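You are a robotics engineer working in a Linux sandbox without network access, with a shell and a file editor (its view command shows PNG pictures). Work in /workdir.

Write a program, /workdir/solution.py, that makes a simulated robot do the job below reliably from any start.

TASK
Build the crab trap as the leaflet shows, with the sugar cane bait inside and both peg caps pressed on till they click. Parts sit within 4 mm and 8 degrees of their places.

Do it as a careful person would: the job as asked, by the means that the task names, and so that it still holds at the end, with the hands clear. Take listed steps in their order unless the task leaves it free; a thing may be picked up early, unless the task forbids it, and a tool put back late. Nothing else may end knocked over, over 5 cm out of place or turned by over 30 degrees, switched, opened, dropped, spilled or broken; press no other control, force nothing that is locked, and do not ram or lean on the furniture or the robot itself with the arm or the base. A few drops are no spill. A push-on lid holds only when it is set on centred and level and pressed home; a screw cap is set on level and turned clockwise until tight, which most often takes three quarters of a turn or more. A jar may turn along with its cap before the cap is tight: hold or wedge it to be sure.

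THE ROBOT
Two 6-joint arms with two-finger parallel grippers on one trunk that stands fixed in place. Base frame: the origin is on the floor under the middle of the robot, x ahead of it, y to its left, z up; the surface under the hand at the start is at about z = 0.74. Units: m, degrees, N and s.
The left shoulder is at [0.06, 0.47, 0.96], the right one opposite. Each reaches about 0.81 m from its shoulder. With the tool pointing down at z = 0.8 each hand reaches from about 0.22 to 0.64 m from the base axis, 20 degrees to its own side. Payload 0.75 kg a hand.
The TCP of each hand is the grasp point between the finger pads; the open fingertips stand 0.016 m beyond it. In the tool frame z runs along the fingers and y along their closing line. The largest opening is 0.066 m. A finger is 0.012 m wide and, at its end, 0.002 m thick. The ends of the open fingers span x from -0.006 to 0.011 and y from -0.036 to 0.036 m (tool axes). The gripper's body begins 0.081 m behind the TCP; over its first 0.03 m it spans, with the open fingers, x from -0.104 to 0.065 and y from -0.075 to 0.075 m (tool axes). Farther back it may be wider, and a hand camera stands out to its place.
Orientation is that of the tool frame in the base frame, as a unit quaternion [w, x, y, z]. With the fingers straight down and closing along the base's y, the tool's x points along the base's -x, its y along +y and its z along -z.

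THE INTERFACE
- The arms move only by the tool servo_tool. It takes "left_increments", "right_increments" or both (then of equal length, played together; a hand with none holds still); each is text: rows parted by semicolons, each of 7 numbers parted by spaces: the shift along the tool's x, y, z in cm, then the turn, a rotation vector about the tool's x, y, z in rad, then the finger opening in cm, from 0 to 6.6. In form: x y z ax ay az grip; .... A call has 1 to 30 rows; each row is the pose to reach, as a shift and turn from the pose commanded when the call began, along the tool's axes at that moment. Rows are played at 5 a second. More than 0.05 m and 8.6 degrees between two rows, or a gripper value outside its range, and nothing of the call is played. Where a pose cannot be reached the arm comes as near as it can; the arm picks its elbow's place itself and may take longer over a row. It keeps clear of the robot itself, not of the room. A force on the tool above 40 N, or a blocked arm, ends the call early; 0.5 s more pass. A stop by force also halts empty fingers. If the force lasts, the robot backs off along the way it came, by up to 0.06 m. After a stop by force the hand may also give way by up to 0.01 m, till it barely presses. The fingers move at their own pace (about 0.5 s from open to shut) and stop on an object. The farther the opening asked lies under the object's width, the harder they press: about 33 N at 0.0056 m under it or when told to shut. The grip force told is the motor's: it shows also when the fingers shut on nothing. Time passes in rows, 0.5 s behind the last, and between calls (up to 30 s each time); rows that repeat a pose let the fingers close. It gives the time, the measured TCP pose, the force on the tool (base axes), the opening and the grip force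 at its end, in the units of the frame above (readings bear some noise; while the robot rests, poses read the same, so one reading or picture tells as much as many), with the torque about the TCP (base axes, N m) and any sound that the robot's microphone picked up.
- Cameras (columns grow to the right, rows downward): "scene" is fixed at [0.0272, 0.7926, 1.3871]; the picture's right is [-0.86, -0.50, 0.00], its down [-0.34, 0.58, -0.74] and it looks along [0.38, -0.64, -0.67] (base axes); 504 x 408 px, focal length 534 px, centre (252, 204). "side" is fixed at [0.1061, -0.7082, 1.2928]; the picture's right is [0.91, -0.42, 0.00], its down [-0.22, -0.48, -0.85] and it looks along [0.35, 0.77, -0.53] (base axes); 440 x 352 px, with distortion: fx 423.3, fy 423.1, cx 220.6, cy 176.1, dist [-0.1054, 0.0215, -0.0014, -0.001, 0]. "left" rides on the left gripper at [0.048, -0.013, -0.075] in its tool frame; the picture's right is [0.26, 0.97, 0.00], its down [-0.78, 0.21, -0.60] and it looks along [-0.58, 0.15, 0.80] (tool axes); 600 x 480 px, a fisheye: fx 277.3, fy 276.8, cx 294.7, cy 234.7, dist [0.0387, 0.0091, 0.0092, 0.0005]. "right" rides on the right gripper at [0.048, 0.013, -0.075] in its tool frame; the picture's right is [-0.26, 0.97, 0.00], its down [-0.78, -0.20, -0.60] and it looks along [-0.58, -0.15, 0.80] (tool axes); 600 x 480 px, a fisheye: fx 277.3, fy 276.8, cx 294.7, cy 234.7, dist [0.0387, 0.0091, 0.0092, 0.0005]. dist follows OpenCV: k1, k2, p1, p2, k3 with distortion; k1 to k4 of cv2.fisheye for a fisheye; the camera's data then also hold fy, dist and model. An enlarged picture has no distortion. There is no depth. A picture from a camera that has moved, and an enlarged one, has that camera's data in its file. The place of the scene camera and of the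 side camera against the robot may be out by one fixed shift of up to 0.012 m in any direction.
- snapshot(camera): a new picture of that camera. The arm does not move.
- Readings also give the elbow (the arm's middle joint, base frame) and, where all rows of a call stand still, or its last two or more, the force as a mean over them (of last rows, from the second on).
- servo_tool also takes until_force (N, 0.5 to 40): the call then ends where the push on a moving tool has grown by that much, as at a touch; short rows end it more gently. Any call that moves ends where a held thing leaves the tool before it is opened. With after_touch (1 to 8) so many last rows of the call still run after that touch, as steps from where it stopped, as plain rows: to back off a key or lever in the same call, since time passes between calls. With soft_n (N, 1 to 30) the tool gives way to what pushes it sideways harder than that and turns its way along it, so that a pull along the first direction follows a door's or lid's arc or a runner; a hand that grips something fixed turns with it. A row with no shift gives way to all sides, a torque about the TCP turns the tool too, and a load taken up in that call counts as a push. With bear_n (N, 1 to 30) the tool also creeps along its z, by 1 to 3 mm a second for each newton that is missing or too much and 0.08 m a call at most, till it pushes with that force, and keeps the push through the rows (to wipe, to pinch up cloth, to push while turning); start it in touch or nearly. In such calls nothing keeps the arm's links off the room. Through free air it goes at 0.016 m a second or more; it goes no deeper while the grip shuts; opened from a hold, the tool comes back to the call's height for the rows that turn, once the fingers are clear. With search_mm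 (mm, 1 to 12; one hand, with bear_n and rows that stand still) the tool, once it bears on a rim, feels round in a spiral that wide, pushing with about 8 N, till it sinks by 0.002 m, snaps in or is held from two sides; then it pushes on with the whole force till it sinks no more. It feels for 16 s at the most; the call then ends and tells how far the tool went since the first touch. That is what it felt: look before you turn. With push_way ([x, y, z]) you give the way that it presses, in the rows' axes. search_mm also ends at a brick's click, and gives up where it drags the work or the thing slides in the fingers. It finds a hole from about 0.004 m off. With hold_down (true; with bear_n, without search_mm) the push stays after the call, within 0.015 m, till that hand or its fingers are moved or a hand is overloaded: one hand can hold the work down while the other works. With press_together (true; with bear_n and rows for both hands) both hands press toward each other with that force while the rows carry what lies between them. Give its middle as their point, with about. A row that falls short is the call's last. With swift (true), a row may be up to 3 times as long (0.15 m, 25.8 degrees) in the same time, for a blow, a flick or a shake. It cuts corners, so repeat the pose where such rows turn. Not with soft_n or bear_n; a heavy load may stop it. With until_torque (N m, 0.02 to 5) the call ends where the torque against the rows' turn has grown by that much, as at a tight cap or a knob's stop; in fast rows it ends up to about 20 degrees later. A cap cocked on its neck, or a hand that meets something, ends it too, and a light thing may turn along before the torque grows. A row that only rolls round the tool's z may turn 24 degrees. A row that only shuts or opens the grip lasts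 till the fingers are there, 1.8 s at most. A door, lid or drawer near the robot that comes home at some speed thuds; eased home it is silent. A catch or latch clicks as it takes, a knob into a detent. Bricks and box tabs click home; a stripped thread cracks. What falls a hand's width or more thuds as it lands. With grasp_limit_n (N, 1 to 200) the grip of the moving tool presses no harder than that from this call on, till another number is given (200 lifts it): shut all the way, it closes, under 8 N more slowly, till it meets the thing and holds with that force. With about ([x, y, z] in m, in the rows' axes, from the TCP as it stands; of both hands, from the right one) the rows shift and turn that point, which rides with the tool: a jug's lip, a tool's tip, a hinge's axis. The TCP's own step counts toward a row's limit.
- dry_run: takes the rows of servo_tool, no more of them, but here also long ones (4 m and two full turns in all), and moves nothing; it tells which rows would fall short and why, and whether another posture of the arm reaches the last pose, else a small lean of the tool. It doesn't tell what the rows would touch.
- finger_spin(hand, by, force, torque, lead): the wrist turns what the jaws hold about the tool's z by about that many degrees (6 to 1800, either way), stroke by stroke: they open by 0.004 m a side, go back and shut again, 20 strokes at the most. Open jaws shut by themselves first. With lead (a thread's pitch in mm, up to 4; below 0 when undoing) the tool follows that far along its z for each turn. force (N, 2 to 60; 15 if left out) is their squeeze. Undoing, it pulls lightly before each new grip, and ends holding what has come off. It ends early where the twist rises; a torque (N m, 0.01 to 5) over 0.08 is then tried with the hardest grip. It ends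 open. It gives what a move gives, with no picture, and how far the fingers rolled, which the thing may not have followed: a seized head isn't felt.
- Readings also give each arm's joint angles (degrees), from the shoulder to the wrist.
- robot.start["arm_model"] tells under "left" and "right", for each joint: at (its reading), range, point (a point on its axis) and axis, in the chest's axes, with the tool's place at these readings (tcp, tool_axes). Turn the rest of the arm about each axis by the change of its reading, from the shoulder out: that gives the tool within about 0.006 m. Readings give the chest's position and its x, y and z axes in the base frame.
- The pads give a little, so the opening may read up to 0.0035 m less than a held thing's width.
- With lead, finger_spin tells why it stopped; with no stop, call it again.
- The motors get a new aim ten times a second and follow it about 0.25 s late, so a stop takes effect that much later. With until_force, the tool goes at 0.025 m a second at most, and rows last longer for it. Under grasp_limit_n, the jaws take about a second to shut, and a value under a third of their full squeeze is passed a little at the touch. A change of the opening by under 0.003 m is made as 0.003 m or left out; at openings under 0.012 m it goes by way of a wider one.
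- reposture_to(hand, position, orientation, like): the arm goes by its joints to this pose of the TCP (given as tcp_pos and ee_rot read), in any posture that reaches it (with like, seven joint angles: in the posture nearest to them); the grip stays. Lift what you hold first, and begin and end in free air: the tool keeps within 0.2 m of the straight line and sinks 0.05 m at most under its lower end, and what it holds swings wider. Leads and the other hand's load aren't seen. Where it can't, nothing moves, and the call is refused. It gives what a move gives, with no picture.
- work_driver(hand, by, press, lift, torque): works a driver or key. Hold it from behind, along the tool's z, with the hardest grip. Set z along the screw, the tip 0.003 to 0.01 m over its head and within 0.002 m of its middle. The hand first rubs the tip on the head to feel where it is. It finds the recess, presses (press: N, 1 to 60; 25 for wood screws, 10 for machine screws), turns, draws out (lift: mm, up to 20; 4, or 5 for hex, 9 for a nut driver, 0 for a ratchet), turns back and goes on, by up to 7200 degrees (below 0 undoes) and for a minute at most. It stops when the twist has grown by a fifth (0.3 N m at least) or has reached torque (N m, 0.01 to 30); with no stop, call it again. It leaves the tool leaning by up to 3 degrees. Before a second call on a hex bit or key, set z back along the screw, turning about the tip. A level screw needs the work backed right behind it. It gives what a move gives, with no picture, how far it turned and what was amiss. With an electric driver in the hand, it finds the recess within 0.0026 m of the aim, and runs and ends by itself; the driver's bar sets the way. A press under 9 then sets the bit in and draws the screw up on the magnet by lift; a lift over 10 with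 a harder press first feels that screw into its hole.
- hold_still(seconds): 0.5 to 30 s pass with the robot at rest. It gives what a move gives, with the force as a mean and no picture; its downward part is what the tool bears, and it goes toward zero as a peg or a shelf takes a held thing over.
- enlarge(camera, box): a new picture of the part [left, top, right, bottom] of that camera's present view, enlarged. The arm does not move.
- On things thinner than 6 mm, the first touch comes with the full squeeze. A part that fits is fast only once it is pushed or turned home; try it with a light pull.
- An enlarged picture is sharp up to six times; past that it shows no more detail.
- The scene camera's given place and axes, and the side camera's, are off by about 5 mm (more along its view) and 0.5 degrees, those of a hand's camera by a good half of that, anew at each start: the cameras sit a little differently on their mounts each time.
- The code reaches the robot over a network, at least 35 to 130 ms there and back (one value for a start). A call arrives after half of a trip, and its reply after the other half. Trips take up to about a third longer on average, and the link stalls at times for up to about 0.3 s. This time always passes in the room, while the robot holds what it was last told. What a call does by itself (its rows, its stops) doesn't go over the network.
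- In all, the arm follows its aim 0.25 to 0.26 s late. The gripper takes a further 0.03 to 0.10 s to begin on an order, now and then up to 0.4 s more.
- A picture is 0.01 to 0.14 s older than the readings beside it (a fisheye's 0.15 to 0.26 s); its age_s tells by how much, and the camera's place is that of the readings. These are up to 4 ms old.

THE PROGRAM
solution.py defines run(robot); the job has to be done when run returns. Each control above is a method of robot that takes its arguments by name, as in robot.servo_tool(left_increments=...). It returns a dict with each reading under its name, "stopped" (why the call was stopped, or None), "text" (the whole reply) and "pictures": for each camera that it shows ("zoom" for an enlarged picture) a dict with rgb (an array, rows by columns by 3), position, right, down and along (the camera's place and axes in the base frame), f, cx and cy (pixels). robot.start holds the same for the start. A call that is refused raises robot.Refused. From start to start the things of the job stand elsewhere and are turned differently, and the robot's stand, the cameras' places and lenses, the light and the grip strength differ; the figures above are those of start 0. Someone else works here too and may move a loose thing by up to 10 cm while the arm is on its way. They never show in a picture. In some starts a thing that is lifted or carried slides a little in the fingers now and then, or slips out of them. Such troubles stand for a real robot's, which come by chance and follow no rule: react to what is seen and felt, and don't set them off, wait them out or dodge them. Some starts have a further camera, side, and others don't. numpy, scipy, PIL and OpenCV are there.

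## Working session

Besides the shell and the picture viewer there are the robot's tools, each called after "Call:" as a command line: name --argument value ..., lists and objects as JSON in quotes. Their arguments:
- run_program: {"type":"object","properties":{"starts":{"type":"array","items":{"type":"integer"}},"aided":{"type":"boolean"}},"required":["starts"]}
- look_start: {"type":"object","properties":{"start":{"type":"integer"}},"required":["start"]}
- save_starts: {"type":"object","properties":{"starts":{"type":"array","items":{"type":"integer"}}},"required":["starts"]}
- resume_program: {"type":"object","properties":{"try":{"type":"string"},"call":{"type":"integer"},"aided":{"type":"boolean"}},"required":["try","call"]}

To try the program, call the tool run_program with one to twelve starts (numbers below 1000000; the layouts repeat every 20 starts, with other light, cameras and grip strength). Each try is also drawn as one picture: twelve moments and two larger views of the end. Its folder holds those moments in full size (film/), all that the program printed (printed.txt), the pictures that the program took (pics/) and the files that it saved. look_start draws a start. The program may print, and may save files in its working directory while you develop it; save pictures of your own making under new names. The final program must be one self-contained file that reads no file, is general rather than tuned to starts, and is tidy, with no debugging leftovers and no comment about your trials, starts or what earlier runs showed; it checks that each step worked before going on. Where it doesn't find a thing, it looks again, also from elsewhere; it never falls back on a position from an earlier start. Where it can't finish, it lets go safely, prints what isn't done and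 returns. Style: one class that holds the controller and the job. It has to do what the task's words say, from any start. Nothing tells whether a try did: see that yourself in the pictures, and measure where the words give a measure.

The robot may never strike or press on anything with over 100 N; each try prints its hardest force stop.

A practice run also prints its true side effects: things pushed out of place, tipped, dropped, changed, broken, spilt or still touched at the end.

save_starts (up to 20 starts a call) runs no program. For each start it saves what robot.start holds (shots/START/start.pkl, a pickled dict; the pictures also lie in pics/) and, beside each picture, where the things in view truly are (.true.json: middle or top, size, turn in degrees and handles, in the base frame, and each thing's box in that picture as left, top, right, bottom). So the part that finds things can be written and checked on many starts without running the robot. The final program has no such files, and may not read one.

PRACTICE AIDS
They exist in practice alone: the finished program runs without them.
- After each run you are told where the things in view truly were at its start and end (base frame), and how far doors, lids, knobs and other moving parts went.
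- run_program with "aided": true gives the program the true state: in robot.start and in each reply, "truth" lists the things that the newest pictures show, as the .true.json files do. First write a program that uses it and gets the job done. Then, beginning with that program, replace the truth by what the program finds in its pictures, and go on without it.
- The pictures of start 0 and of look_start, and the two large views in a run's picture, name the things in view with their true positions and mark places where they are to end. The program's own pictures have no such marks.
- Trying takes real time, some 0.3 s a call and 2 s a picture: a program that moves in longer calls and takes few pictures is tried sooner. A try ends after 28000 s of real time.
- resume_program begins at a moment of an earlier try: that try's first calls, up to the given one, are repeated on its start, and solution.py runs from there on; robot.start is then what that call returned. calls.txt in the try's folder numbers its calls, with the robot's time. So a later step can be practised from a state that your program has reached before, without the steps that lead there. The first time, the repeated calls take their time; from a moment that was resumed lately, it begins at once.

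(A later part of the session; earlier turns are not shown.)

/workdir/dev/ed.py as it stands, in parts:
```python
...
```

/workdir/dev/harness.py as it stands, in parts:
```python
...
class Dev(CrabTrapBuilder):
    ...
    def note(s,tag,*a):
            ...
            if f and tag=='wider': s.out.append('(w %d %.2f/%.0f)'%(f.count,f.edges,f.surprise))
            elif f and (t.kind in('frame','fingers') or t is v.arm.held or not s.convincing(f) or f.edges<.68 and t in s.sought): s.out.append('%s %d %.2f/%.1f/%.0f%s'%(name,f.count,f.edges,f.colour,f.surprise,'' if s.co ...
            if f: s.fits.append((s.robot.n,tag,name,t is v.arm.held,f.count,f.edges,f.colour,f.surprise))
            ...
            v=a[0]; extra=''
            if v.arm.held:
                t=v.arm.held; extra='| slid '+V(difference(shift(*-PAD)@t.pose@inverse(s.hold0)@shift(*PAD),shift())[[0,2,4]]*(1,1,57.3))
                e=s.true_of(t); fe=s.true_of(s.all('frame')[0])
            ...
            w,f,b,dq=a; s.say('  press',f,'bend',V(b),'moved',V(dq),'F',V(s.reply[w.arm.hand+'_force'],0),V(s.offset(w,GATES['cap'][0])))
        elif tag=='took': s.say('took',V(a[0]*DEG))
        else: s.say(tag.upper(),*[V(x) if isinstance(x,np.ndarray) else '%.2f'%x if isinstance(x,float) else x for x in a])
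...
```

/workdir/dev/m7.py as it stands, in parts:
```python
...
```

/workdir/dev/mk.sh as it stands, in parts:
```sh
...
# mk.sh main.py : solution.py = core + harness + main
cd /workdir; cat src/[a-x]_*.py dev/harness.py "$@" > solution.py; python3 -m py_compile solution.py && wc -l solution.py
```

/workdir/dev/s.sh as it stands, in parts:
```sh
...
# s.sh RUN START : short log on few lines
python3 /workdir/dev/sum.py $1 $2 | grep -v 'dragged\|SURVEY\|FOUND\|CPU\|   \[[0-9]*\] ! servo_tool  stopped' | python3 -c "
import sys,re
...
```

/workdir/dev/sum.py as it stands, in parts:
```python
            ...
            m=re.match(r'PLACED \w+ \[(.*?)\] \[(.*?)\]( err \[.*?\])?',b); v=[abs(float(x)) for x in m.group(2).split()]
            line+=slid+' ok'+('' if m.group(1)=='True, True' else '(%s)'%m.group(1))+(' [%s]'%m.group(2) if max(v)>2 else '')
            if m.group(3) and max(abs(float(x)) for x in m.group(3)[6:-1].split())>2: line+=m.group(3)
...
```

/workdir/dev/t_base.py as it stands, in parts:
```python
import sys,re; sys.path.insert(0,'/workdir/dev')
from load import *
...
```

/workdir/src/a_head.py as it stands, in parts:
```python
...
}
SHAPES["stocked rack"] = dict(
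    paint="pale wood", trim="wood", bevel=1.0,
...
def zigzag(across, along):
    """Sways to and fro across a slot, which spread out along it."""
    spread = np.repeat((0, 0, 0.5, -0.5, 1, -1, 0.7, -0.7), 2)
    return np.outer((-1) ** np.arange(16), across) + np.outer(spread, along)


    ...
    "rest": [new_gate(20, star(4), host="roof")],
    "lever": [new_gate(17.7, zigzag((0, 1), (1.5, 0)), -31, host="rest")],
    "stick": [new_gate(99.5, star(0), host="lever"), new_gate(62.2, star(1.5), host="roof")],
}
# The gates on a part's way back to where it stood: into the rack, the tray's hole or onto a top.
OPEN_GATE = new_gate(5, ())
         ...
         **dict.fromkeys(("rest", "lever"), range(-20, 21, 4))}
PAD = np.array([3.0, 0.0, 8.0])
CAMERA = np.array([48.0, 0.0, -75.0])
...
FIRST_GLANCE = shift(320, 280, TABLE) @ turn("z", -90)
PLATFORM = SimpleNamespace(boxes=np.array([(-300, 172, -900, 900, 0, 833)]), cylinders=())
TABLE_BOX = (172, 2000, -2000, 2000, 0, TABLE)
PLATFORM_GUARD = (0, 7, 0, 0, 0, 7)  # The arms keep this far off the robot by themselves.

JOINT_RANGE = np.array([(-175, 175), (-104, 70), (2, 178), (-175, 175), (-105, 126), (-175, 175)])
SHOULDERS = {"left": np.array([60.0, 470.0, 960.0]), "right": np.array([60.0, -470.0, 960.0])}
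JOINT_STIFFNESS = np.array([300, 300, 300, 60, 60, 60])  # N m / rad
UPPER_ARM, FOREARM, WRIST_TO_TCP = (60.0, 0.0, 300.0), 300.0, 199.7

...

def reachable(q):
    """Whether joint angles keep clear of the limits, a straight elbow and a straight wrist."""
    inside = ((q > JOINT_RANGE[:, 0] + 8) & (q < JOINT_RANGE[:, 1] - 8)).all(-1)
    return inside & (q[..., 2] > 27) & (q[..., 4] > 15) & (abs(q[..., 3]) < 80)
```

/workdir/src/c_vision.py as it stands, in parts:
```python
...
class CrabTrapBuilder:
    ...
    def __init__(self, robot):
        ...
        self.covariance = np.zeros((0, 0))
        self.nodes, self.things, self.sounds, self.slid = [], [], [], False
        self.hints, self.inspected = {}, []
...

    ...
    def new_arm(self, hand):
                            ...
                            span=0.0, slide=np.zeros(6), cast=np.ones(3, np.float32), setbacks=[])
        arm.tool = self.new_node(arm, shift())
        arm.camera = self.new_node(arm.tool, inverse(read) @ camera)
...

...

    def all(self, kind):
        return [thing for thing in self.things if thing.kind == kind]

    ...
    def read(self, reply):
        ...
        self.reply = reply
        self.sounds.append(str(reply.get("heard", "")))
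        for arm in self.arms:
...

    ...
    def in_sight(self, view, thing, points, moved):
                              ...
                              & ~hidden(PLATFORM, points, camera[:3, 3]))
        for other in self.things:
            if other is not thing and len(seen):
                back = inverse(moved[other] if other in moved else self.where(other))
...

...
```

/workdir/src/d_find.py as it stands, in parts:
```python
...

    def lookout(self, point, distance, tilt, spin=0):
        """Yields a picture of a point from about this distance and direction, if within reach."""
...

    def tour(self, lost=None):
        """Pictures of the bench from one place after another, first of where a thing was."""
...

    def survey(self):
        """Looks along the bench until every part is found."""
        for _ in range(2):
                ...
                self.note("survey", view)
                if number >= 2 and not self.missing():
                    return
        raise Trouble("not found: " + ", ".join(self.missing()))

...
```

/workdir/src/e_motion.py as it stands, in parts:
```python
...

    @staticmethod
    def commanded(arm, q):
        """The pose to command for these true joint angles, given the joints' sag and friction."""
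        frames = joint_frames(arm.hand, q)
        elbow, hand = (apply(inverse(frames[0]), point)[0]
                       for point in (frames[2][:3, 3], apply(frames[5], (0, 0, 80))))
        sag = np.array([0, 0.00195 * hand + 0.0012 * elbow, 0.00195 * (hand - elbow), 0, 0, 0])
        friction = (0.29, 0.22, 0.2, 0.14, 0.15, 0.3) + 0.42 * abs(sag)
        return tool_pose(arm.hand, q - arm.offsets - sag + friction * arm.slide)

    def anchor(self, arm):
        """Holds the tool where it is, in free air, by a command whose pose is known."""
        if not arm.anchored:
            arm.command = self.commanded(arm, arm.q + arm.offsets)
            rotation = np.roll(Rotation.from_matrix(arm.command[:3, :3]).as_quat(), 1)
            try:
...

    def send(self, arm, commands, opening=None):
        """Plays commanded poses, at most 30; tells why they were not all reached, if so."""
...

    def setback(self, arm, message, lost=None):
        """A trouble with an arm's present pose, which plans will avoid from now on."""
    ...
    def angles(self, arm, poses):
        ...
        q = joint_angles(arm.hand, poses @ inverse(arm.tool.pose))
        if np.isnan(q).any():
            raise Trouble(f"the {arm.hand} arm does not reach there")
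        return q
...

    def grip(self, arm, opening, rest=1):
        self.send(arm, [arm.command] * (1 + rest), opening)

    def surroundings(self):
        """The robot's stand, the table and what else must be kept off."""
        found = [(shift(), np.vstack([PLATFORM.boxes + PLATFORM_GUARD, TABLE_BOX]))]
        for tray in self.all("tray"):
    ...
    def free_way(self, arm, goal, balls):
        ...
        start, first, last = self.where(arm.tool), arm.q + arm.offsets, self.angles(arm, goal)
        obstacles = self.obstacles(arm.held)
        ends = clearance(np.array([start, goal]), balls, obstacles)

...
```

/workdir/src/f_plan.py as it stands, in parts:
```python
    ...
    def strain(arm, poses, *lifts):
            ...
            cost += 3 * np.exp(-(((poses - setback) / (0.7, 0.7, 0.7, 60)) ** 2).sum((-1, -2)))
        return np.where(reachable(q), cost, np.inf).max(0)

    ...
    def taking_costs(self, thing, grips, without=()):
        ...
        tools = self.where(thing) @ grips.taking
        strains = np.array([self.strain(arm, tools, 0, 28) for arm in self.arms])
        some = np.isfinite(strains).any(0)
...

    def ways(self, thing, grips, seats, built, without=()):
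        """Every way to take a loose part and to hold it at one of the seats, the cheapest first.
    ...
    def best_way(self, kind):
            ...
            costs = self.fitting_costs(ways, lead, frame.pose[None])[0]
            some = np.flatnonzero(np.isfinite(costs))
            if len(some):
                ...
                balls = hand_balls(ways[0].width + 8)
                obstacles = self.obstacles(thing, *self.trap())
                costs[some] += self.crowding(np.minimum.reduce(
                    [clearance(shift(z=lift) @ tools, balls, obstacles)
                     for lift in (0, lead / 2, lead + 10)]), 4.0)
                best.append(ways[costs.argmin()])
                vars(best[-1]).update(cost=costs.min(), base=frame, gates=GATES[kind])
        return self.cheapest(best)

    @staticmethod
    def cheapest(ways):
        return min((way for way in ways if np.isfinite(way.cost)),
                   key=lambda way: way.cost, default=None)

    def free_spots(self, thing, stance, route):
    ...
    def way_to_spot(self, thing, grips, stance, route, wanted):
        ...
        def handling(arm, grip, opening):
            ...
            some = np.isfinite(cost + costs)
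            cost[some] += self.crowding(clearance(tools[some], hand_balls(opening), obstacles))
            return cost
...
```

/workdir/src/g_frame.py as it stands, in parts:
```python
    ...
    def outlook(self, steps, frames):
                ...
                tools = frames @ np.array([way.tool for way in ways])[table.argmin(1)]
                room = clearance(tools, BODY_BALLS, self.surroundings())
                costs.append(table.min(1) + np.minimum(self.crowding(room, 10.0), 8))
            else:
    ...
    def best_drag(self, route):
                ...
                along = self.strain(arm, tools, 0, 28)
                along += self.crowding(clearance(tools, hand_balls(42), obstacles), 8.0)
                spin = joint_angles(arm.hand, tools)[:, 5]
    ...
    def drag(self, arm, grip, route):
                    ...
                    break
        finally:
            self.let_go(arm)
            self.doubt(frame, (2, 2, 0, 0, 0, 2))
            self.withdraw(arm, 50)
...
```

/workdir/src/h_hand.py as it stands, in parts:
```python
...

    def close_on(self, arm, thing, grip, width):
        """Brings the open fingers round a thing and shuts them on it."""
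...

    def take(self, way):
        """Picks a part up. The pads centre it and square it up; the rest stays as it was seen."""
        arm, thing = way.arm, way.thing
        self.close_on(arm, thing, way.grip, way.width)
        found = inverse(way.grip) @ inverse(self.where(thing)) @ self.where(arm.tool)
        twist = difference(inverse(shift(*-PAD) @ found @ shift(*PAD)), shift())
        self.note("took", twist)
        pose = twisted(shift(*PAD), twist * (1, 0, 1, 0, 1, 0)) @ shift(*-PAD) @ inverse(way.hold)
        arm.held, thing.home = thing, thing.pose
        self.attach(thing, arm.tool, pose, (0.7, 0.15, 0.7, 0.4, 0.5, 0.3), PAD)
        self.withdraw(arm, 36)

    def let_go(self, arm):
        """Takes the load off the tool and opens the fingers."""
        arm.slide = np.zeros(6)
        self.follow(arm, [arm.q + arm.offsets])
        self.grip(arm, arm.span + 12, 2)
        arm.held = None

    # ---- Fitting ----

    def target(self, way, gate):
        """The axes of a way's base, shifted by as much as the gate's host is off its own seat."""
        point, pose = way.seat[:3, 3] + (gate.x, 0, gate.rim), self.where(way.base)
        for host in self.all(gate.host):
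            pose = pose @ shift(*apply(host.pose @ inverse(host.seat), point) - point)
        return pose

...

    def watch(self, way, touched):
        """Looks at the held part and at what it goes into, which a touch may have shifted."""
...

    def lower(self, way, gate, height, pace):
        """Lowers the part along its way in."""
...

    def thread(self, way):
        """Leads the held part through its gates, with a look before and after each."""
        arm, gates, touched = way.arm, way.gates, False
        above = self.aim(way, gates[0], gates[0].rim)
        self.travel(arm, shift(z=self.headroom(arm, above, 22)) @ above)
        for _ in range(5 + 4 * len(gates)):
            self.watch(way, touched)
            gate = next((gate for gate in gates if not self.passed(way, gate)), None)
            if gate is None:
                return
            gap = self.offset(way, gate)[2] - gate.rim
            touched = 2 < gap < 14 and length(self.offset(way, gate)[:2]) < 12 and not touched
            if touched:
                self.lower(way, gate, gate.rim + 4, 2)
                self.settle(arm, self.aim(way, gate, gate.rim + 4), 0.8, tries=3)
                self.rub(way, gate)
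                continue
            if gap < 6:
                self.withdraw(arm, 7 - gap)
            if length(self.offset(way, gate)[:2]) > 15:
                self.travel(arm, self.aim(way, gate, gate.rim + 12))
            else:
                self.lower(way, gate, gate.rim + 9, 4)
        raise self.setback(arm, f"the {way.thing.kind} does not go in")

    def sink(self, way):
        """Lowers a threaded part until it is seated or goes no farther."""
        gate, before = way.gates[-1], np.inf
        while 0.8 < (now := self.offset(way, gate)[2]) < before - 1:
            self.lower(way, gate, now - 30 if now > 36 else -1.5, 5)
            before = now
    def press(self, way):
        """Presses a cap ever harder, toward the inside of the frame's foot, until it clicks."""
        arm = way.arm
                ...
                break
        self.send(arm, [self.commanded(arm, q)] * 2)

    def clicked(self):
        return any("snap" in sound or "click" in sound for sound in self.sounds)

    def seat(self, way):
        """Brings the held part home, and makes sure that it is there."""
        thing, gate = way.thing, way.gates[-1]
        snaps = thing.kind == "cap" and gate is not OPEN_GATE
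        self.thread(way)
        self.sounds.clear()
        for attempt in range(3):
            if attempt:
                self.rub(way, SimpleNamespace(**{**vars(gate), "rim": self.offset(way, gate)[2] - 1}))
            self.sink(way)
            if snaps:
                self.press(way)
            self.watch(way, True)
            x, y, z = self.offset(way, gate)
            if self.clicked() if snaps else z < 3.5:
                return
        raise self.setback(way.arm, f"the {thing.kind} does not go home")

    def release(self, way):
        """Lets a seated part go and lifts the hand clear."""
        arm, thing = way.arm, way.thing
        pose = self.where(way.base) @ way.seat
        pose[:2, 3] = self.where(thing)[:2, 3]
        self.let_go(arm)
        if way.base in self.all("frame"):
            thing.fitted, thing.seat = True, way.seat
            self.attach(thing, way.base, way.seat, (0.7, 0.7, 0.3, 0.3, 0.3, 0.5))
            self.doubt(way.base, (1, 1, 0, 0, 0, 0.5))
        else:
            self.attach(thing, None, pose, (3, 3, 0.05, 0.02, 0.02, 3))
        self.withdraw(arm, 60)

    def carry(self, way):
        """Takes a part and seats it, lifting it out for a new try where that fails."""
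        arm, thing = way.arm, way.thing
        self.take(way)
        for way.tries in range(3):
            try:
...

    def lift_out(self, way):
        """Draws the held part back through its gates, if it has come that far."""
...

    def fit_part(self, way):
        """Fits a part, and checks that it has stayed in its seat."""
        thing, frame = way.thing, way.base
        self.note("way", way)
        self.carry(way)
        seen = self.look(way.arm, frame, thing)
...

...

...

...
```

```bash
cd /workdir; cp -r src /tmp/src_024; cat > /tmp/e.py <<'E'
import sys; sys.path.insert(0,'/workdir/dev')
from ed import *
A,C,D,E,F,G,H=('src/%s.py'%n for n in 'a_head c_vision d_find e_motion f_plan g_frame h_hand'.split())
sub(A,'''SHAPES["stocked rack"] = dict(''','''SHAPES["hand"] = dict(
    paint="white",
    boxes=[(-15, 15, -36, 36, -25, 16), (-27, 27, -60, 60, -72, -25), (-35, 68, -78, 78, -105, -72),
           (-114, -35, -31, 31, -145, -95), (-45, 35, -36, 36, -236, -105)])
SHAPES["stocked rack"] = dict(''')
sub(A,'''    """Sways to and fro across a slot, which spread out along it."""
    spread = np.repeat((0, 0, 0.5, -0.5, 1, -1, 0.7, -0.7), 2)
    return np.outer((-1) ** np.arange(16), across) + np.outer(spread, along)''',
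'''    """Sways to and fro across a slot, which grow and spread out along it."""
    swing = (-1) ** np.arange(16) * np.linspace(1, 1.5, 16)
    spread = np.repeat((0, 0, 0.5, -0.5, 1, -1, 0.7, -0.7), 2)
    return np.outer(swing, across) + np.outer(spread, along)''')
sub(A,'''    "lever": [new_gate(17.7, zigzag((0, 1), (1.5, 0)), -31, host="rest")],''',
'''    "lever": [new_gate(17.7, zigzag((0, 2), (1.5, 0)), -31, host="rest"),
              new_gate(12.5, zigzag((0, 2.5), (0, 0)), 81.4, pivot=-31)],''')
sub(A,'''# The gates on a part's way back''','''WATCHED = ("roof", "lever")  # These hide their gates from the hand that holds them.
# The gates on a part's way back''')
cut(A,'PLATFORM = SimpleNamespace','JOINT_RANGE','''PLATFORM = SimpleNamespace(boxes=np.array([(-300, 172, -900, 900, 0, 833)]), cylinders=())
ROBOT_BOXES = np.vstack([PLATFORM.boxes, both_sides(
    [(0, 160, 432, 508, 0, 894), (0, 145, 405, 535, 0, 894), (0, 125, 405, 535, 0, 1000)])])
ROBOT_GUARD = 7  # The arms keep this far off these by themselves, going by their readings.
LINK_BOX = np.array([(-40, 75, -45, 45, -30, 330)])
TABLE_BOX = (172, 2000, -2000, 2000, 0, TABLE)

''')
sub(C,'''        self.nodes, self.things, self.sounds, self.slid = [], [], [], False''','''        self.nodes, self.things, self.heard, self.slid = [], [], "", False''')
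sub(C,'''        arm.tool = self.new_node(arm, shift())''','''        arm.tool = self.new_node(arm, shift(), shape=self.shapes["hand"])''')
sub(C,'''        self.sounds.append(str(reply.get("heard", "")))''','''        self.heard += str(reply.get("heard") or "")''')
sub(C,'''    def all(self, kind):''','''    def other(self, arm):
        return self.arms[arm is self.arms[0]]

    def all(self, kind):''')
sub(C,'''        for other in self.things:
            if other is not thing and len(seen):''','''        for other in self.things + [self.other(view.arm).tool]:
            if other is not thing and len(seen):''')
cut(D,'    def lookout(','    def tour(','''    def vantage(self, arms, point, distance, tilt, spin, limbs=()):
        """The arm and pose to see a point from about this distance and direction, if any."""
        table = np.array(list(itertools.product(
            range(-30, 21, 10), range(-60, 61, 15), (1.2, 1.0, 0.85, 0.7))))
        poses = turn("z", spin + table[:, 1]) @ turn("y", -tilt - table[:, 0]) @ DOWN
        sight = CAMERA + np.outer(distance * table[:, 2], (-0.15, 0, 0.99))
        poses[:, :3, 3] = point - np.einsum("nij,nj->ni", poses[:, :3, :3], sight)
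        blind = hidden(PLATFORM, apply(poses, CAMERA), np.array([point[0] - 18, point[1], TABLE]))
        costs = (((table - (0, 0, 1)) / (10, 25, 0.15)) ** 2).sum(1) + 50 * blind + np.array([
            self.strain(arm, poses, 0) + 15 * bool(arm.held) + self.crowding(
                self.room(arm, poses, self.balls(arm), [*self.obstacles(arm.held), *limbs]) - 25)
            for arm in arms])
        which, best = np.unravel_index(costs.argmin(), costs.shape)
        return [(arms[which], poses[best])] if np.isfinite(costs.min()) else []

    def lookout(self, point, distance, tilt, spin=0):
        """Yields a picture of a point from about this distance and direction, if within reach."""
        for arm, pose in self.vantage(self.arms, point, distance, tilt, spin):
            with contextlib.suppress(Trouble):
                self.make_way(arm)
                self.travel(arm, pose, None if arm.held else 66)
            yield self.view(arm)

''')
sub(D,'''                if number >= 2 and not self.missing():
                    return
''','''                if number >= 2 and not self.missing():
                    return self.seek(self.all("frame")[0])
''')
sub(D,'''        """Looks along the bench until every part is found."""''','''        """Looks along the bench until every part is found, then closely at the frame."""''')
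cut(E,'    def send(','    def setback(','''    def send(self, arm, commands, opening=None, **options):
        """Plays commanded poses, a row each if they are near enough; tells why not, if not."""
        arm.opening = arm.opening if opening is None else float(np.clip(opening, 0, 66))
        poses = [arm.command]
        for goal in commands:
            step = difference(goal, poses[-1])
            parts = int(max(length(step[:3]) / 48, length(step[3:]) / 0.146)) + 1
            poses += list(between(poses[-1], goal, parts + 1)[1:])
        for first in range(1, len(poses), 30):
            batch = np.array(poses[first:first + 30])
            rows = [(*difference(step, shift()) * (0.1, 0.1, 0.1, 1, 1, 1), arm.opening / 10)
                    for step in inverse(arm.command) @ batch]
            text = "; ".join(" ".join(f"{value:.5f}" for value in row) for row in rows)
            reply = self.robot.servo_tool(**{arm.hand + "_increments": text}, **options)
            self.read(reply)
            arm.command = batch[-1]
            if reply["stopped"]:
                arm.command, arm.anchored = tool_pose(arm.hand, arm.q), False
                return reply["stopped"]
            for key in reply:
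                if "out of reach" in key:
                    arm.command, arm.anchored = self.commanded(arm, arm.q + arm.offsets), False
                    return reply[key]
        return None

    def follow(self, arm, path, opening=None, rest=0):
        """Leads the joints along true joint angles, a row each, against their friction."""
        commands, last = [], arm.q + arm.offsets
        for q in path:
            push = np.clip((q - last) / 0.12, -1, 1)
            arm.slide, last = push + (1 - abs(push)) * 0.7 * arm.slide, q
            commands.append(self.commanded(arm, q))
        if stopped := self.send(arm, commands + commands[-1:] * rest, opening):
            raise self.setback(arm, f"the {arm.hand} arm was stopped: {stopped}")

''')
sub(E,'''        if np.isnan(q).any():
            raise Trouble(f"the {arm.hand} arm does not reach there")''','''        if not within_limits(q - arm.offsets, -1).all():
            raise Trouble(f"the {arm.hand} arm does not reach there")''')
sub(A,'''def reachable(q):
    """Whether joint angles keep clear of the limits, a straight elbow and a straight wrist."""
    inside = ((q > JOINT_RANGE[:, 0] + 8) & (q < JOINT_RANGE[:, 1] - 8)).all(-1)
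    return inside & (q[..., 2] > 27) & (q[..., 4] > 15) & (abs(q[..., 3]) < 80)
''','''def within_limits(q, margin):
    return ((q > JOINT_RANGE[:, 0] + margin) & (q < JOINT_RANGE[:, 1] - margin)).all(-1)


def reachable(q):
    """Whether joint angles keep clear of the limits, a straight elbow and a straight wrist."""
    return within_limits(q, 8) & (q[..., 2] > 27) & (q[..., 4] > 15) & (abs(q[..., 3]) < 80)

''')
sub(E,'''    def grip(self, arm, opening, rest=1):
        self.send(arm, [arm.command] * (1 + rest), opening)''','''    def grip(self, arm, opening, rows=3, **options):
        self.send(arm, [arm.command] * rows, opening, **options)''')
sub(E,'''np.vstack([PLATFORM.boxes + PLATFORM_GUARD, TABLE_BOX]))]''','''np.vstack([ROBOT_BOXES, TABLE_BOX]))]''')
sub(E,'''    @staticmethod
    def raised(''','''    @staticmethod
    def limbs(arm, q):
        """An arm at these joint angles as obstacles."""
        frames = joint_frames(arm.hand, q)
        return [(frames[1], LINK_BOX), (frames[2], LINK_BOX), (frames[6], arm.tool.shape.boxes)]

    @staticmethod
    def room(arm, poses, balls, obstacles):
        """The gaps between a hand at these poses and the obstacles or the robot's own guard."""
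        read = tool_pose(arm.hand, joint_angles(arm.hand, poses) - arm.offsets)
        return np.minimum(clearance(poses, balls, obstacles),
                          clearance(read, balls, [(shift(), ROBOT_BOXES)]) - ROBOT_GUARD)

    @staticmethod
    def raised(''')
sub(E,'''        obstacles = self.obstacles(arm.held)
        ends = clearance(np.array([start, goal]), balls, obstacles)''','''        other = self.other(arm)
        obstacles = self.obstacles(arm.held) + self.limbs(other, other.q + other.offsets)
        ends = clearance(np.array([start, goal]), balls, obstacles)''')
sub(F,'''        return np.where(reachable(q), cost, np.inf).max(0)''','''        return np.where(reachable(q) & within_limits(q - arm.offsets, 5), cost, np.inf).max(0)''')
cut(F,'        strains = np.array([self.strain(arm, tools, 0, 28)','    def ways(','''        balls, obstacles = hand_balls(grips.width + APPROACH), self.obstacles(thing, *without)
        costs = np.array([self.strain(arm, tools, 0, 28) + grips.cost for arm in self.arms])
        for arm, own in zip(self.arms, costs):
            some = np.isfinite(own)
            gaps = [self.room(arm, shift(z=lift) @ tools[some], balls, obstacles) for lift in (0, 25)]
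            gaps.append(clearance(tools[some], balls, self.solids([thing])) + 3)
            own[some] += self.crowding(np.min(gaps, axis=0))
        return costs

''')
cut(F,'            some = np.flatnonzero(np.isfinite(costs))','        return self.cheapest(best)','''            obstacles = self.obstacles(thing, *self.trap())
            for arm in self.arms:
                some = [i for i, way in enumerate(ways) if way.arm is arm and np.isfinite(costs[i])]
                if some:
                    tools = frame.pose @ np.array([ways[i].tool for i in some])
                    balls = hand_balls(ways[0].width + 8)
                    gaps = [self.room(arm, shift(z=lift) @ tools, balls, obstacles)
                            for lift in (0, lead / 2, lead + 10)]
                    costs[some] += self.crowding(np.min(gaps, axis=0), 4.0)
            if ways:
                best.append(ways[costs.argmin()])
                vars(best[-1]).update(cost=costs.min(), base=frame, gates=GATES[kind])
''')
sub(F,'''self.crowding(clearance(tools[some], hand_balls(opening), obstacles))''','''self.crowding(self.room(arm, tools[some], hand_balls(opening), obstacles))''')
sub(G,'''self.crowding(clearance(tools, hand_balls(42), obstacles), 8.0)''','''self.crowding(self.room(arm, tools, hand_balls(42), obstacles), 8.0)''')
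sub(G,'''room = clearance(tools, BODY_BALLS, self.surroundings())
                costs.append(table.min(1) + np.minimum(self.crowding(room, 10.0), 8))''','''gaps = clearance(tools, BODY_BALLS, self.surroundings()) - ROBOT_GUARD
                costs.append(table.min(1) + np.minimum(self.crowding(gaps, 10.0), 8))''')
sub(G,'''        finally:
            self.let_go(arm)''','''        finally:
            self.relax(arm)
            self.let_go(arm)''')
sub(A,'''PAD = np.array''','''APPROACH = 19  # The fingers open this much wider than what they are to take.
PAD = np.array''')

cut(H,'    def close_on(','    @staticmethod\n    def holds','''    def close_on(self, arm, thing, grip, width, gently=False):
        """Brings the open fingers round a thing and shuts them on it."""
        arm.span, pose = width, self.where(thing) @ grip
        self.make_way(arm)
        self.travel(arm, shift(z=self.headroom(arm, pose, 55)) @ pose, width + APPROACH)
        self.doubt(thing, (2, 2, 0, 0, 0, 1))
        self.confirm(arm, thing, afresh=thing.kind not in PLATES)
        self.glide(arm, self.where(thing) @ grip, 10)
        self.confirm(arm, thing)
        self.settle(arm, self.where(thing) @ grip)
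        self.grip(arm, 0, 4, grasp_limit_n=8 if gently else 200)
        if not -3.5 < arm.width - width < (9 if gently else 3.5):
            raise self.setback(arm, f"the fingers did not shut on the {thing.kind}", thing)

''')
cut(H,'    def take(','    # ---- Fitting','''    def take(self, way):
        """Picks a part up. The pads centre it and square it up; the rest stays as it was seen.

        A hand that leans grips gently until the part is free, so as not to wedge it.
        """
        arm, thing, leans = way.arm, way.thing, not np.allclose(way.grip, way.hold)
        self.close_on(arm, thing, way.grip, way.width, gently=leans)
        found = inverse(way.grip) @ inverse(self.where(thing)) @ self.where(arm.tool)
        twist = difference(inverse(shift(*-PAD) @ found @ shift(*PAD)), shift())
        self.note("took", twist)
        pose = twisted(shift(*PAD), twist * (1, 0, 1, 0, 1, 0)) @ shift(*-PAD) @ inverse(way.hold)
        arm.held, thing.home = thing, thing.pose
        self.attach(thing, arm.tool, pose, (0.7, 0.15, 0.7, 0.4, 0.5, 0.3), PAD)
        self.withdraw(arm, 36)
        if leans:
            self.grip(arm, 0, grasp_limit_n=200)

    def relax(self, arm):
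        """Takes the load off the tool."""
        arm.slide = np.zeros(6)
        self.follow(arm, [arm.q + arm.offsets])

    def let_go(self, arm):
        self.grip(arm, arm.span + 12)
        arm.held = None

''')
cut(H,'    def watch(','    def lower(','''    def call_helper(self, way):
        """Brings the idle hand's camera to where it sees the held part's gates from the side."""
        arm, helper = way.arm, self.other(way.arm)
        point = np.mean([way.seat[:3, 3] + (gate.x, 0, gate.rim) for gate in way.gates], axis=0)
        point = apply(self.where(way.base), point)
        x, y, _ = point - SHOULDERS[helper.hand]
        limbs = (self.limbs(arm, arm.q + arm.offsets)
                 + self.limbs(arm, self.angles(arm, self.aim(way, way.gates[-1], 0))))
        for _, pose in self.vantage([helper], point, 280, 45, np.degrees(np.arctan2(y, x)), limbs):
            with contextlib.suppress(Trouble):
                self.travel(helper, pose, 66)
                way.eyes = [helper, arm]

    def observe(self, way, *sought):
        """Looks with each camera that is on a way; a thing is seen if one of them sees it."""
        found = zip(*[self.look(arm, *sought) for arm in way.eyes])
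        return [True if True in seen else seen[-1] for seen in found]

    def watch(self, way, touched):
        """Looks at the held part and at what it goes into, which a touch may have shifted."""
        arm, thing, share = way.arm, way.thing, 1.0 if touched else 0.2
        hosts = [host for gate in way.gates for host in self.all(gate.host)]
        frames = [frame for frame in self.all("frame") if frame is way.base]
        if not self.holds(arm):
            raise Trouble(f"the {thing.kind} slipped out of the fingers")
        self.doubt(thing, share * np.array((0.3, 0.05, 0.3, 0.1, 2, 0.1)), pivot=PAD)
        for frame in frames:
            self.doubt(frame, share * np.array((1, 1, 0, 0, 0, 0.5)))
        for host in hosts:
            self.doubt(host, share * np.full(6, 0.3))
        held, *others = self.observe(way, thing, *frames, *hosts)
        if held is False:
            self.doubt(thing, (8, 0.3, 8, 1, 15, 1), pivot=PAD)
            held, *others = self.observe(way, thing, *frames, *hosts)
        self.note("off", way)
        if frames and others[0] is False and way.tries < 2:
            raise Trouble("the frame is not where it was", way.base)

    def passed(self, way, gate):
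        x, y, z = self.offset(way, gate)
        return gate is OPEN_GATE or z < gate.rim - 3 and max(abs(x), abs(y)) < 5

''')
cut(H,'    def thread(','    def sink(','''    def thread(self, way):
        """Leads the held part through its gates, with a look before and after each."""
        arm, gates, felt, way.eyes = way.arm, way.gates, None, [way.arm]
        above = self.aim(way, gates[0], gates[0].rim)
        self.travel(arm, shift(z=self.headroom(arm, above, 22)) @ above)
        if way.base in self.all("frame") and (way.tries or way.thing.kind in WATCHED):
            self.call_helper(way)
        for _ in range(5 + 4 * len(gates)):
            self.watch(way, felt is not None)
            gate = next((gate for gate in gates if not self.passed(way, gate)), None)
            if gate is None:
                return
            aside, gap = length(self.offset(way, gate)[:2]), self.offset(way, gate)[2] - gate.rim
            ready = gap < 14 and aside < (12 if gap > 2 else 3)
            felt = gate if ready and felt is not gate else None
            if felt and gap > 2:
                self.lower(way, gate, gate.rim + 4, 2)
                self.settle(arm, self.aim(way, gate, gate.rim + 4), 0.8, tries=3)
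            if felt:
                self.rub(way, gate)
                continue
            if gap < 6:
                self.withdraw(arm, 7 - gap)
            if aside > 15:
                self.travel(arm, self.aim(way, gate, gate.rim + 12))
            else:
                self.lower(way, gate, gate.rim + 9, 4)
        raise self.setback(arm, f"the {way.thing.kind} does not go in")

''')
cut(H,'    def clicked(','    def lift_out(','''    def clicked(self):
        """Whether a cap has been heard to click, and not to pop off again."""
        return max(self.heard.rfind("snap"), self.heard.rfind("click")) > self.heard.rfind("pop")

    @staticmethod
    def snaps(way):
        return way.thing.kind == "cap" and way.base is not None

    def seat(self, way):
        """Brings the held part home, and makes sure that it is there."""
        gate, self.heard = way.gates[-1], ""
        self.thread(way)
        for attempt in range(3):
            if attempt:
                self.rub(way, SimpleNamespace(**{**vars(gate), "rim": self.offset(way, gate)[2] - 1}))
            self.sink(way)
            if self.snaps(way) and self.press(way):
                return
            self.watch(way, True)
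            if not self.snaps(way) and all(self.offset(way, gate)[2] < 3.5 for gate in way.gates):
                return
        raise self.setback(way.arm, f"the {way.thing.kind} does not go home")

    def release(self, way):
        """Lets a seated part go and lifts the hand clear. A cap is not eased off before that."""
        arm, thing = way.arm, way.thing
        pose = self.where(way.base) @ way.seat
        pose[:2, 3] = self.where(thing)[:2, 3]
        if not self.snaps(way):
            self.relax(arm)
        self.let_go(arm)
        if way.base in self.all("frame"):
            thing.fitted, thing.seat = True, way.seat
            self.attach(thing, way.base, way.seat, (0.7, 0.7, 0.3, 0.3, 0.3, 0.5))
            self.doubt(way.base, (1, 1, 0, 0, 0, 0.5))
        else:
            self.attach(thing, None, pose, (3, 3, 0.05, 0.02, 0.02, 3))
        self.withdraw(arm, 60)

    def carry(self, way):
        """Takes a part and seats it. Where that fails it tries anew, while the grip is good."""
        arm, thing = way.arm, way.thing
        self.take(way)
        for way.tries in range(3):
            try:
                self.seat(way)
                return self.release(way)
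            except Trouble as trouble:
                self.note("trouble", trouble)
                if not self.holds(arm):
                    raise
                self.lift_out(way)
                if way.tries == 2 or length(difference(thing.pose @ way.hold, shift())[3:]) > 0.25:
                    raise
                if trouble.lost:
                    self.seek(trouble.lost)
                self.make_way(arm)

''')
sub(H,'''        self.send(arm, [self.commanded(arm, q)] * 2)

''','''        self.send(arm, [self.commanded(arm, q)] * 2)
        return self.clicked()

''')
sub(H,'''until it clicks."""''','''and tells if it clicked."""''')
sub(H,'''Presses a cap ever harder, toward the inside of the frame's foot, and''','''Presses a cap ever harder, toward the inside of the frame's foot;''')
cut(H,'    def fit_part(','    def free_hands(','''    def fit_part(self, way):
        """Fits a part, and checks that it has stayed in its seat."""
        thing = way.thing
        self.note("way", way)
        self.carry(way)
        seen = self.observe(way, way.base, thing)[1]
        self.note("placed", way, seen)
        if not (seen and self.in_seat(thing)):
            seen = self.inspect(thing) or seen
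        if seen is False or not self.in_seat(thing) or self.snaps(way) and not self.clicked():
            thing.fitted = False
            self.attach(thing, None, self.where(thing), (2, 2, 2, 2, 2, 2))
            raise Trouble(f"the {thing.kind} has not stayed in its seat", None if seen else thing)

    @staticmethod
    def in_seat(part):
        """Whether a fitted part is thought to be at its place, with no end of it raised."""
        middle = part.shape.middle
        points = middle + np.outer((0, -0.5, 0.5), part.shape.size * (1, 0, 0))
        errors = apply(part.pose, points) - apply(part.seat, points)
        return length(errors[0]) < 4 and errors[:, 2].max() < 5

    def inspect(self, part):
        """Looks at a fitted part from several sides, until it shows in its seat; tells if seen."""
        seen = False
        for tilt, spin in ((35, 45), (35, -45), (10, 0)):
            for view in self.lookout(apply(self.where(part), part.shape.middle), 260, tilt, spin):
                self.doubt(part, (0.7, 0.7, 0.7, 0.5, 0.5, 0.5))
                seen = self.study(view, [part.parent, part])[1] or seen
            if seen and self.in_seat(part):
                break
        return seen

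''')
cut(H,'    def do_step(',None,'''    def steps_left(self):
        fitted = [thing.kind for thing in self.things if thing.fitted]
        return [kind for i, kind in enumerate(STEPS) if STEPS[:i].count(kind) >= fitted.count(kind)]

    def do_step(self):
        """Does the next step, trying anew after each trouble."""
        steps, lost = self.steps_left(), None
        for attempt in range(8):
            try:
                if attempt:
                    lost = self.free_hands() or lost
                if lost:
                    self.seek(lost)
                lost = None
                if steps == self.steps_left():
                    self.fit_part(self.prepare(steps))
                return
            except Trouble as trouble:
                self.note("trouble", trouble)
                lost = trouble.lost or lost
                if attempt == 7:
                    raise

    def check_trap(self):
        """Looks at the finished trap from two sides; gives the parts that have left their seats."""
        frame, *parts = self.trap()
        for part in parts:
            self.doubt(part, (0.5, 0.5, 0.5, 0.3, 0.3, 0.3))
        for spin in (50, -50):
            for view in self.lookout(apply(frame.pose, (0, 0, 100)), 330, 40, spin):
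                self.study(view, [frame, *parts])
        self.note("final", parts)
        return [part.kind for part in parts if not self.in_seat(part)]

    def build(self):
        """Does the whole job, or as much of it as can be done."""
        try:
            for arm in self.arms:
                self.calibrate_mount(self.view(arm, self.robot.start["pictures"][arm.hand]))
            self.survey()
            while self.steps_left():
                self.do_step()
            amiss = self.check_trap()
            print(f"Not in place: {', '.join(amiss)}." if amiss else "The crab trap is built.")
        except (Trouble, self.robot.Refused) as trouble:
            print(f"Stopped, because {trouble}. Not fitted: {', '.join(self.steps_left())}.")
            with contextlib.suppress(Trouble, self.robot.Refused):
                self.free_hands()
        with contextlib.suppress(Trouble, self.robot.Refused):
            self.make_way(None)
''')
sub(H,'''max(arm.opening, arm.width + 12), 2)''','''max(arm.opening, arm.width + 12))''')
sub('dev/harness.py','''        elif tag=='took':''','''        elif tag=='final':
            s.say('FINAL',*['%s%s'%(p.kind,V(difference(p.pose,p.seat)*DEG)) for p in a[0] if abs(difference(p.pose,p.seat)*DEG).max()>2])
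        elif tag=='took':''')
sub('dev/harness.py','''if v.arm.held:
                t=v.arm.held;''','''if v.arm.held or s.other(v.arm).held:
                t=v.arm.held or s.other(v.arm).held;''')
sub('dev/harness.py',"t is v.arm.held or not s.convincing(f)","t in (v.arm.held,s.other(v.arm).held) or not s.convincing(f)")
sub('dev/sum.py','''m=re.match(r'PLACED \\w+ \\[(.*?)\\] \\[''','''m=re.match(r'PLACED \\w+ (\\w+) \\[''')
sub('dev/sum.py',"=='True, True'","=='True'")
E
python3 /tmp/e.py && grep -n 'grip(\|let_go\|sounds\|PLATFORM_GUARD' src/*.py; dev/mk.sh dev/m7.py; cat dev/t_plan.sh; cat dev/t_plan.py
```

```text
src/e_motion.py:101:    def grip(self, arm, opening, rows=3, **options):
src/g_frame.py:154:            self.let_go(arm)
src/h_hand.py:26:        self.grip(arm, 0, 4, grasp_limit_n=8 if gently else 200)
src/h_hand.py:60:            self.grip(arm, 0, grasp_limit_n=200)
src/h_hand.py:67:    def let_go(self, arm):
src/h_hand.py:68:        self.grip(arm, arm.span + 12)
src/h_hand.py:242:        self.let_go(arm)
src/h_hand.py:361:                self.grip(arm, max(arm.opening, arm.width + 12))
2352 solution.py
(python3 dev/t_plan.py 0 1 2 3 4 5 6 7 8 9 > /tmp/a.txt 2>&1 & python3 dev/t_plan.py 10 11 12 13 14 15 16 17 18 19 > /tmp/b.txt 2>&1; wait); cat /tmp/a.txt /tmp/b.txt
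from load import *
import os
class R:
    def __init__(s,st): s.start=st
def world(s):
    b=CrabTrapBuilder(R(start(s)))
    for k,T,t in layout(s):
        if t and t['tilt']>45:
            sh=b.shapes[k]; T=shift(*T[:2,3],740+sh.size[0]/2)@turn('z',t['yaw']+float(os.environ.get('LY',90)))@turn('y',90)@shift(*-sh.middle)
        b.new_thing(k,T)
    return b
if __name__=='__main__':
  for s in map(int,sys.argv[1:]):
    b=world(s); fr=b.all('frame')[0]; out=[]; t0=time.time()
    def drag(arm,grip,route): out.append('DRAG(%s%d %d,%d,%.0f>%d,%d,%.0f L%.1f)'%(arm.hand[0],len(route),*route[0][:2,3],heading(route[0]),*route[-1][:2,3],heading(route[-1]),b.leverage(route,grip))); fr.pose=route[-1].copy(); return 1
    def carry(w):
        t=w.thing
        if w.base: t.parent=fr; t.pose=t.seat=w.seat; t.fitted=True; out.append('%s%s%.0f'%(t.kind[:2],w.arm.hand[0].upper(),w.cost)+('AB'[int(w.tool[0,0]<0)] if t.kind=='board' else ''))
        else: out.append('%s(%s %s %d,%d>%d,%d w%d c%.0f)'%('LAY' if lies(w.seat) else 'ASIDE',t.kind,w.arm.hand[0],*t.pose[:2,3],*w.seat[:2,3],w.width,w.cost)); t.pose=w.seat
    b.drag=drag; b.carry=carry; b.confirm=lambda *a,**k:None
    for i,kind in enumerate(STEPS):
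        try: carry(b.prepare(STEPS[i:]))
        except Trouble as e: out.append('!!! '+str(e)); break
    import re; print(s,"%.0fs"%(time.time()-t0),re.sub(r"DRAG\((\w+) .*?>(.*?) L.*?\)",r"D(\1 \2)"," ".join(out)),flush=True)
```

```bash
cd /workdir; time bash dev/t_plan.sh 2>&1 | cut -c1-330
```

```text
0 8s baL1 D(r5 354,-8,3) boR2B boR2B grR1 roL2 caL3 caL3 doR6 reL1 leL2 stL3
1 9s LAY(bait l 303,325>260,322 w24 c7) ASIDE(bait l 260,322>290,-93 w24 c10) baR1 D(l19 290,-64,-94) boR1A boR2A grR2 roL2 caL3 caL3 doR4 reL1 leL2 stL3
2 10s baL2 ASIDE(cap l 393,132>360,177 w21 c4) D(r16 393,-14,-94) boR1A boR1A D(l13 453,22,-14) grR6 roL2 caL3 caL3 doR10 reL2 leL4 stL3
3 25s baL1 D(l12 329,15,7) boR2B boR2B grR1 roL2 caL3 caL4 D(l6 341,63,-33) doR5 reL2 !!! there is no place for the frame within reach
4 6s baL1 D(l16 324,7,5) boR2B boR2B grR1 roL2 caL4 caL4 doR7 reL9 leL2 stL2
5 6s baL1 D(r7 339,-24,-68) boR1A boR2A grR2 roL1 caL3 caL3 doR4 reL1 leL1 stL2
6 13s baL1 D(l20 341,48,-95) boR1A boR3A D(l19 425,72,1) grR7 roL2 caL3 caL3 D(l10 389,132,-63) doR5 reL1 leL2 stL2
7 12s baL1 D(l8 339,-21,-64) boR1A boR2A grR2 roL1 caL3 caL3 doR4 ASIDE(rest l 271,123>260,142 w28 c20) reL1 leL1 stL2
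8 12s baL1 D(l26 330,-10,92) D(r4 330,-46,92) boR1B boR2B grR6 roL2 caL6 LAY(cap l 435,550>515,555 w20 c7) ASIDE(cap l 515,555>535,532 w21 c35) caL9 doR6 reL1 leL2 stL5
9 7s baL2 ASIDE(cap r 266,-2>260,-108 w21 c4) D(l11 334,26,121) boR2A boR3B grR1 roL2 caR3 caL5 doR6 reL2 leL2 stL3
10 12s baL2 ASIDE(cap l 345,23>435,32 w21 c5) D(l5 329,-58,-22) boR1A boR2A grR1 roL2 caL3 caL5 doR4 reL5 leL2 stL3
11 7s baL2 D(l13 339,-11,-8) boR2A boR2B grR1 roL2 caL3 caL4 doR8 reL1 leL2 stL2
12 6s baL1 D(l8 322,-1,-8) boR2A boR3B grR2 roL2 caL4 caL5 doR5 reL1 leL3 stL2
13 8s baL2 D(l9 322,-20,-6) boR2A boR2B grR2 roL2 caL4 caL4 doR5 reL8 leL2 stL3
14 10s baL1 ASIDE(cap r 334,-87>275,-143 w21 c4) D(l5 389,-18,-73) boR1A boR2A grR4 roL1 caL3 caL5 doR4 reL1 leL2 stL3
15 13s baL3 D(l16 391,20,-93) boR1A D(l32 379,44,91) boR6A grR25 roL2 caL3 caL6 D(l16 475,140,-13) D(l8 427,128,-69) doR6 reL1 leL2 stL2
16 5s baR1 D(r7 402,-22,-7) boR2B boR3B grR1 roL2 caL4 caL4 doR6 reL2 leL4 stL3
17 7s baL1 ASIDE(cap l 335,191>260,227 w21 c4) D(l14 352,21,3) boR2B boR3B grR1 roL2 caL3 caL3 doR6 reL1 leL2 stL2
18 9s baL1 ASIDE(cap l 421,149>310,197 w21 c4) D(r23 329,-75,-89) boR1A boR2A grR3 roL2 caL3 caL3 doR4 reL1 leL3 stL3
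19 14s baL1 ASIDE(rest l 306,116>270,167 w28 c2) D(r12 334,19,5) boR2B boR3B grR1 roL2 caL3 caL4 D(l3 334,43,-11) doR6 reL1 leL2 stL2
real	1m50.212s
user	3m15.651s
sys	0m4.874s
```

```bash
cd /workdir; cat > /tmp/t.py <<'E'
import sys; sys.path.insert(0,'/workdir/dev')
from t_plan import *
core.GRIPS['lever']=(12,[(x,0,z) for x in (-64,8,25,50,75) for z in (11,12.5)])
core.LEANS['lever']=range(-32,33,4)
for s in (3,12,16,17):
    b=world(s); t=b.all('lever')[0]; g=b.grips(t); c=b.taking_costs(t,g)[0]; print(s,t.pose[:2,3],heading(t.pose))
    for i in np.argsort(c)[:4]:
        T=t.pose@g.taking[i]; print('  ',round(c[i],1),apply(g.taking[i],PAD),g.tilt[i],'lean %.0f'%np.degrees(np.arcsin(g.taking[i][1,2])),joint_angles('left',T).round(),b.room(b.arms[0],T[None],hand_balls(31),b.obstacles(t)))
E
python3 /tmp/t.py
```

```text
3 [220. 514.] 86.0
   inf [-64.   0.  11.] -45.0 lean 22 [ -37.   35.  133.   26.   63. -132.] [-37.96]
   inf [-64.   0.  11.] -45.0 lean 19 [ -38.   34.  135.   27.   61. -137.] [-32.36]
   inf [-64.   0.  11.] -45.0 lean 17 [ -39.   32.  137.   29.   59. -141.] [-23.46]
   inf [-64.   0.  11.] -45.0 lean 14 [ -41.   31.  139.   30.   57. -146.] [-21.19]
12 [312. 479.] -180.0
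   2.1 [ 8.  0. 11.] -5.0 lean 0 [  2.  13. 147.  -1.  15.   3.] [2.76]
   2.1 [ 8.  0. 11.] 0.0 lean 0 [  2.  14. 143.   0.  23.   2.] [3.]
   2.1 [ 8.   0.  12.5] -5.0 lean 0 [  2.  12. 147.  -1.  16.   3.] [4.26]
   2.2 [ 8.   0.  12.5] 0.0 lean 0 [  2.  14. 143.   0.  23.   2.] [4.5]
16 [428. 115.] -9.0
   2.1 [ 8.  0. 11.] 0.0 lean 0 [-43.  48.  73.   0.  59. -34.] [3.]
   2.1 [ 8.  0. 11.] -5.0 lean 0 [-44.  46.  78.   4.  52. -38.] [2.76]
   2.2 [ 8.   0.  12.5] -5.0 lean 0 [-44.  46.  78.   4.  52. -38.] [4.26]
   2.2 [ 8.   0.  12.5] 0.0 lean 0 [-43.  48.  73.   0.  59. -34.] [4.5]
17 [368. 533.] -10.0
   2.2 [ 8.  0. 11.] 0.0 lean 0 [ 11.  22. 127.   0.  31.  21.] [2.57]
   2.2 [ 8.  0. 11.] -5.0 lean 0 [ 12.  21. 130.  -4.  25.  26.] [2.27]
   2.4 [ 8.  0. 11.] 5.0 lean 0 [ 10.  24. 123.   3.  38.  18.] [2.8]
   2.5 [ 8.  0. 11.] -10.0 lean 0 [ 13.  19. 134. -13.  18.  35.] [1.97]
```

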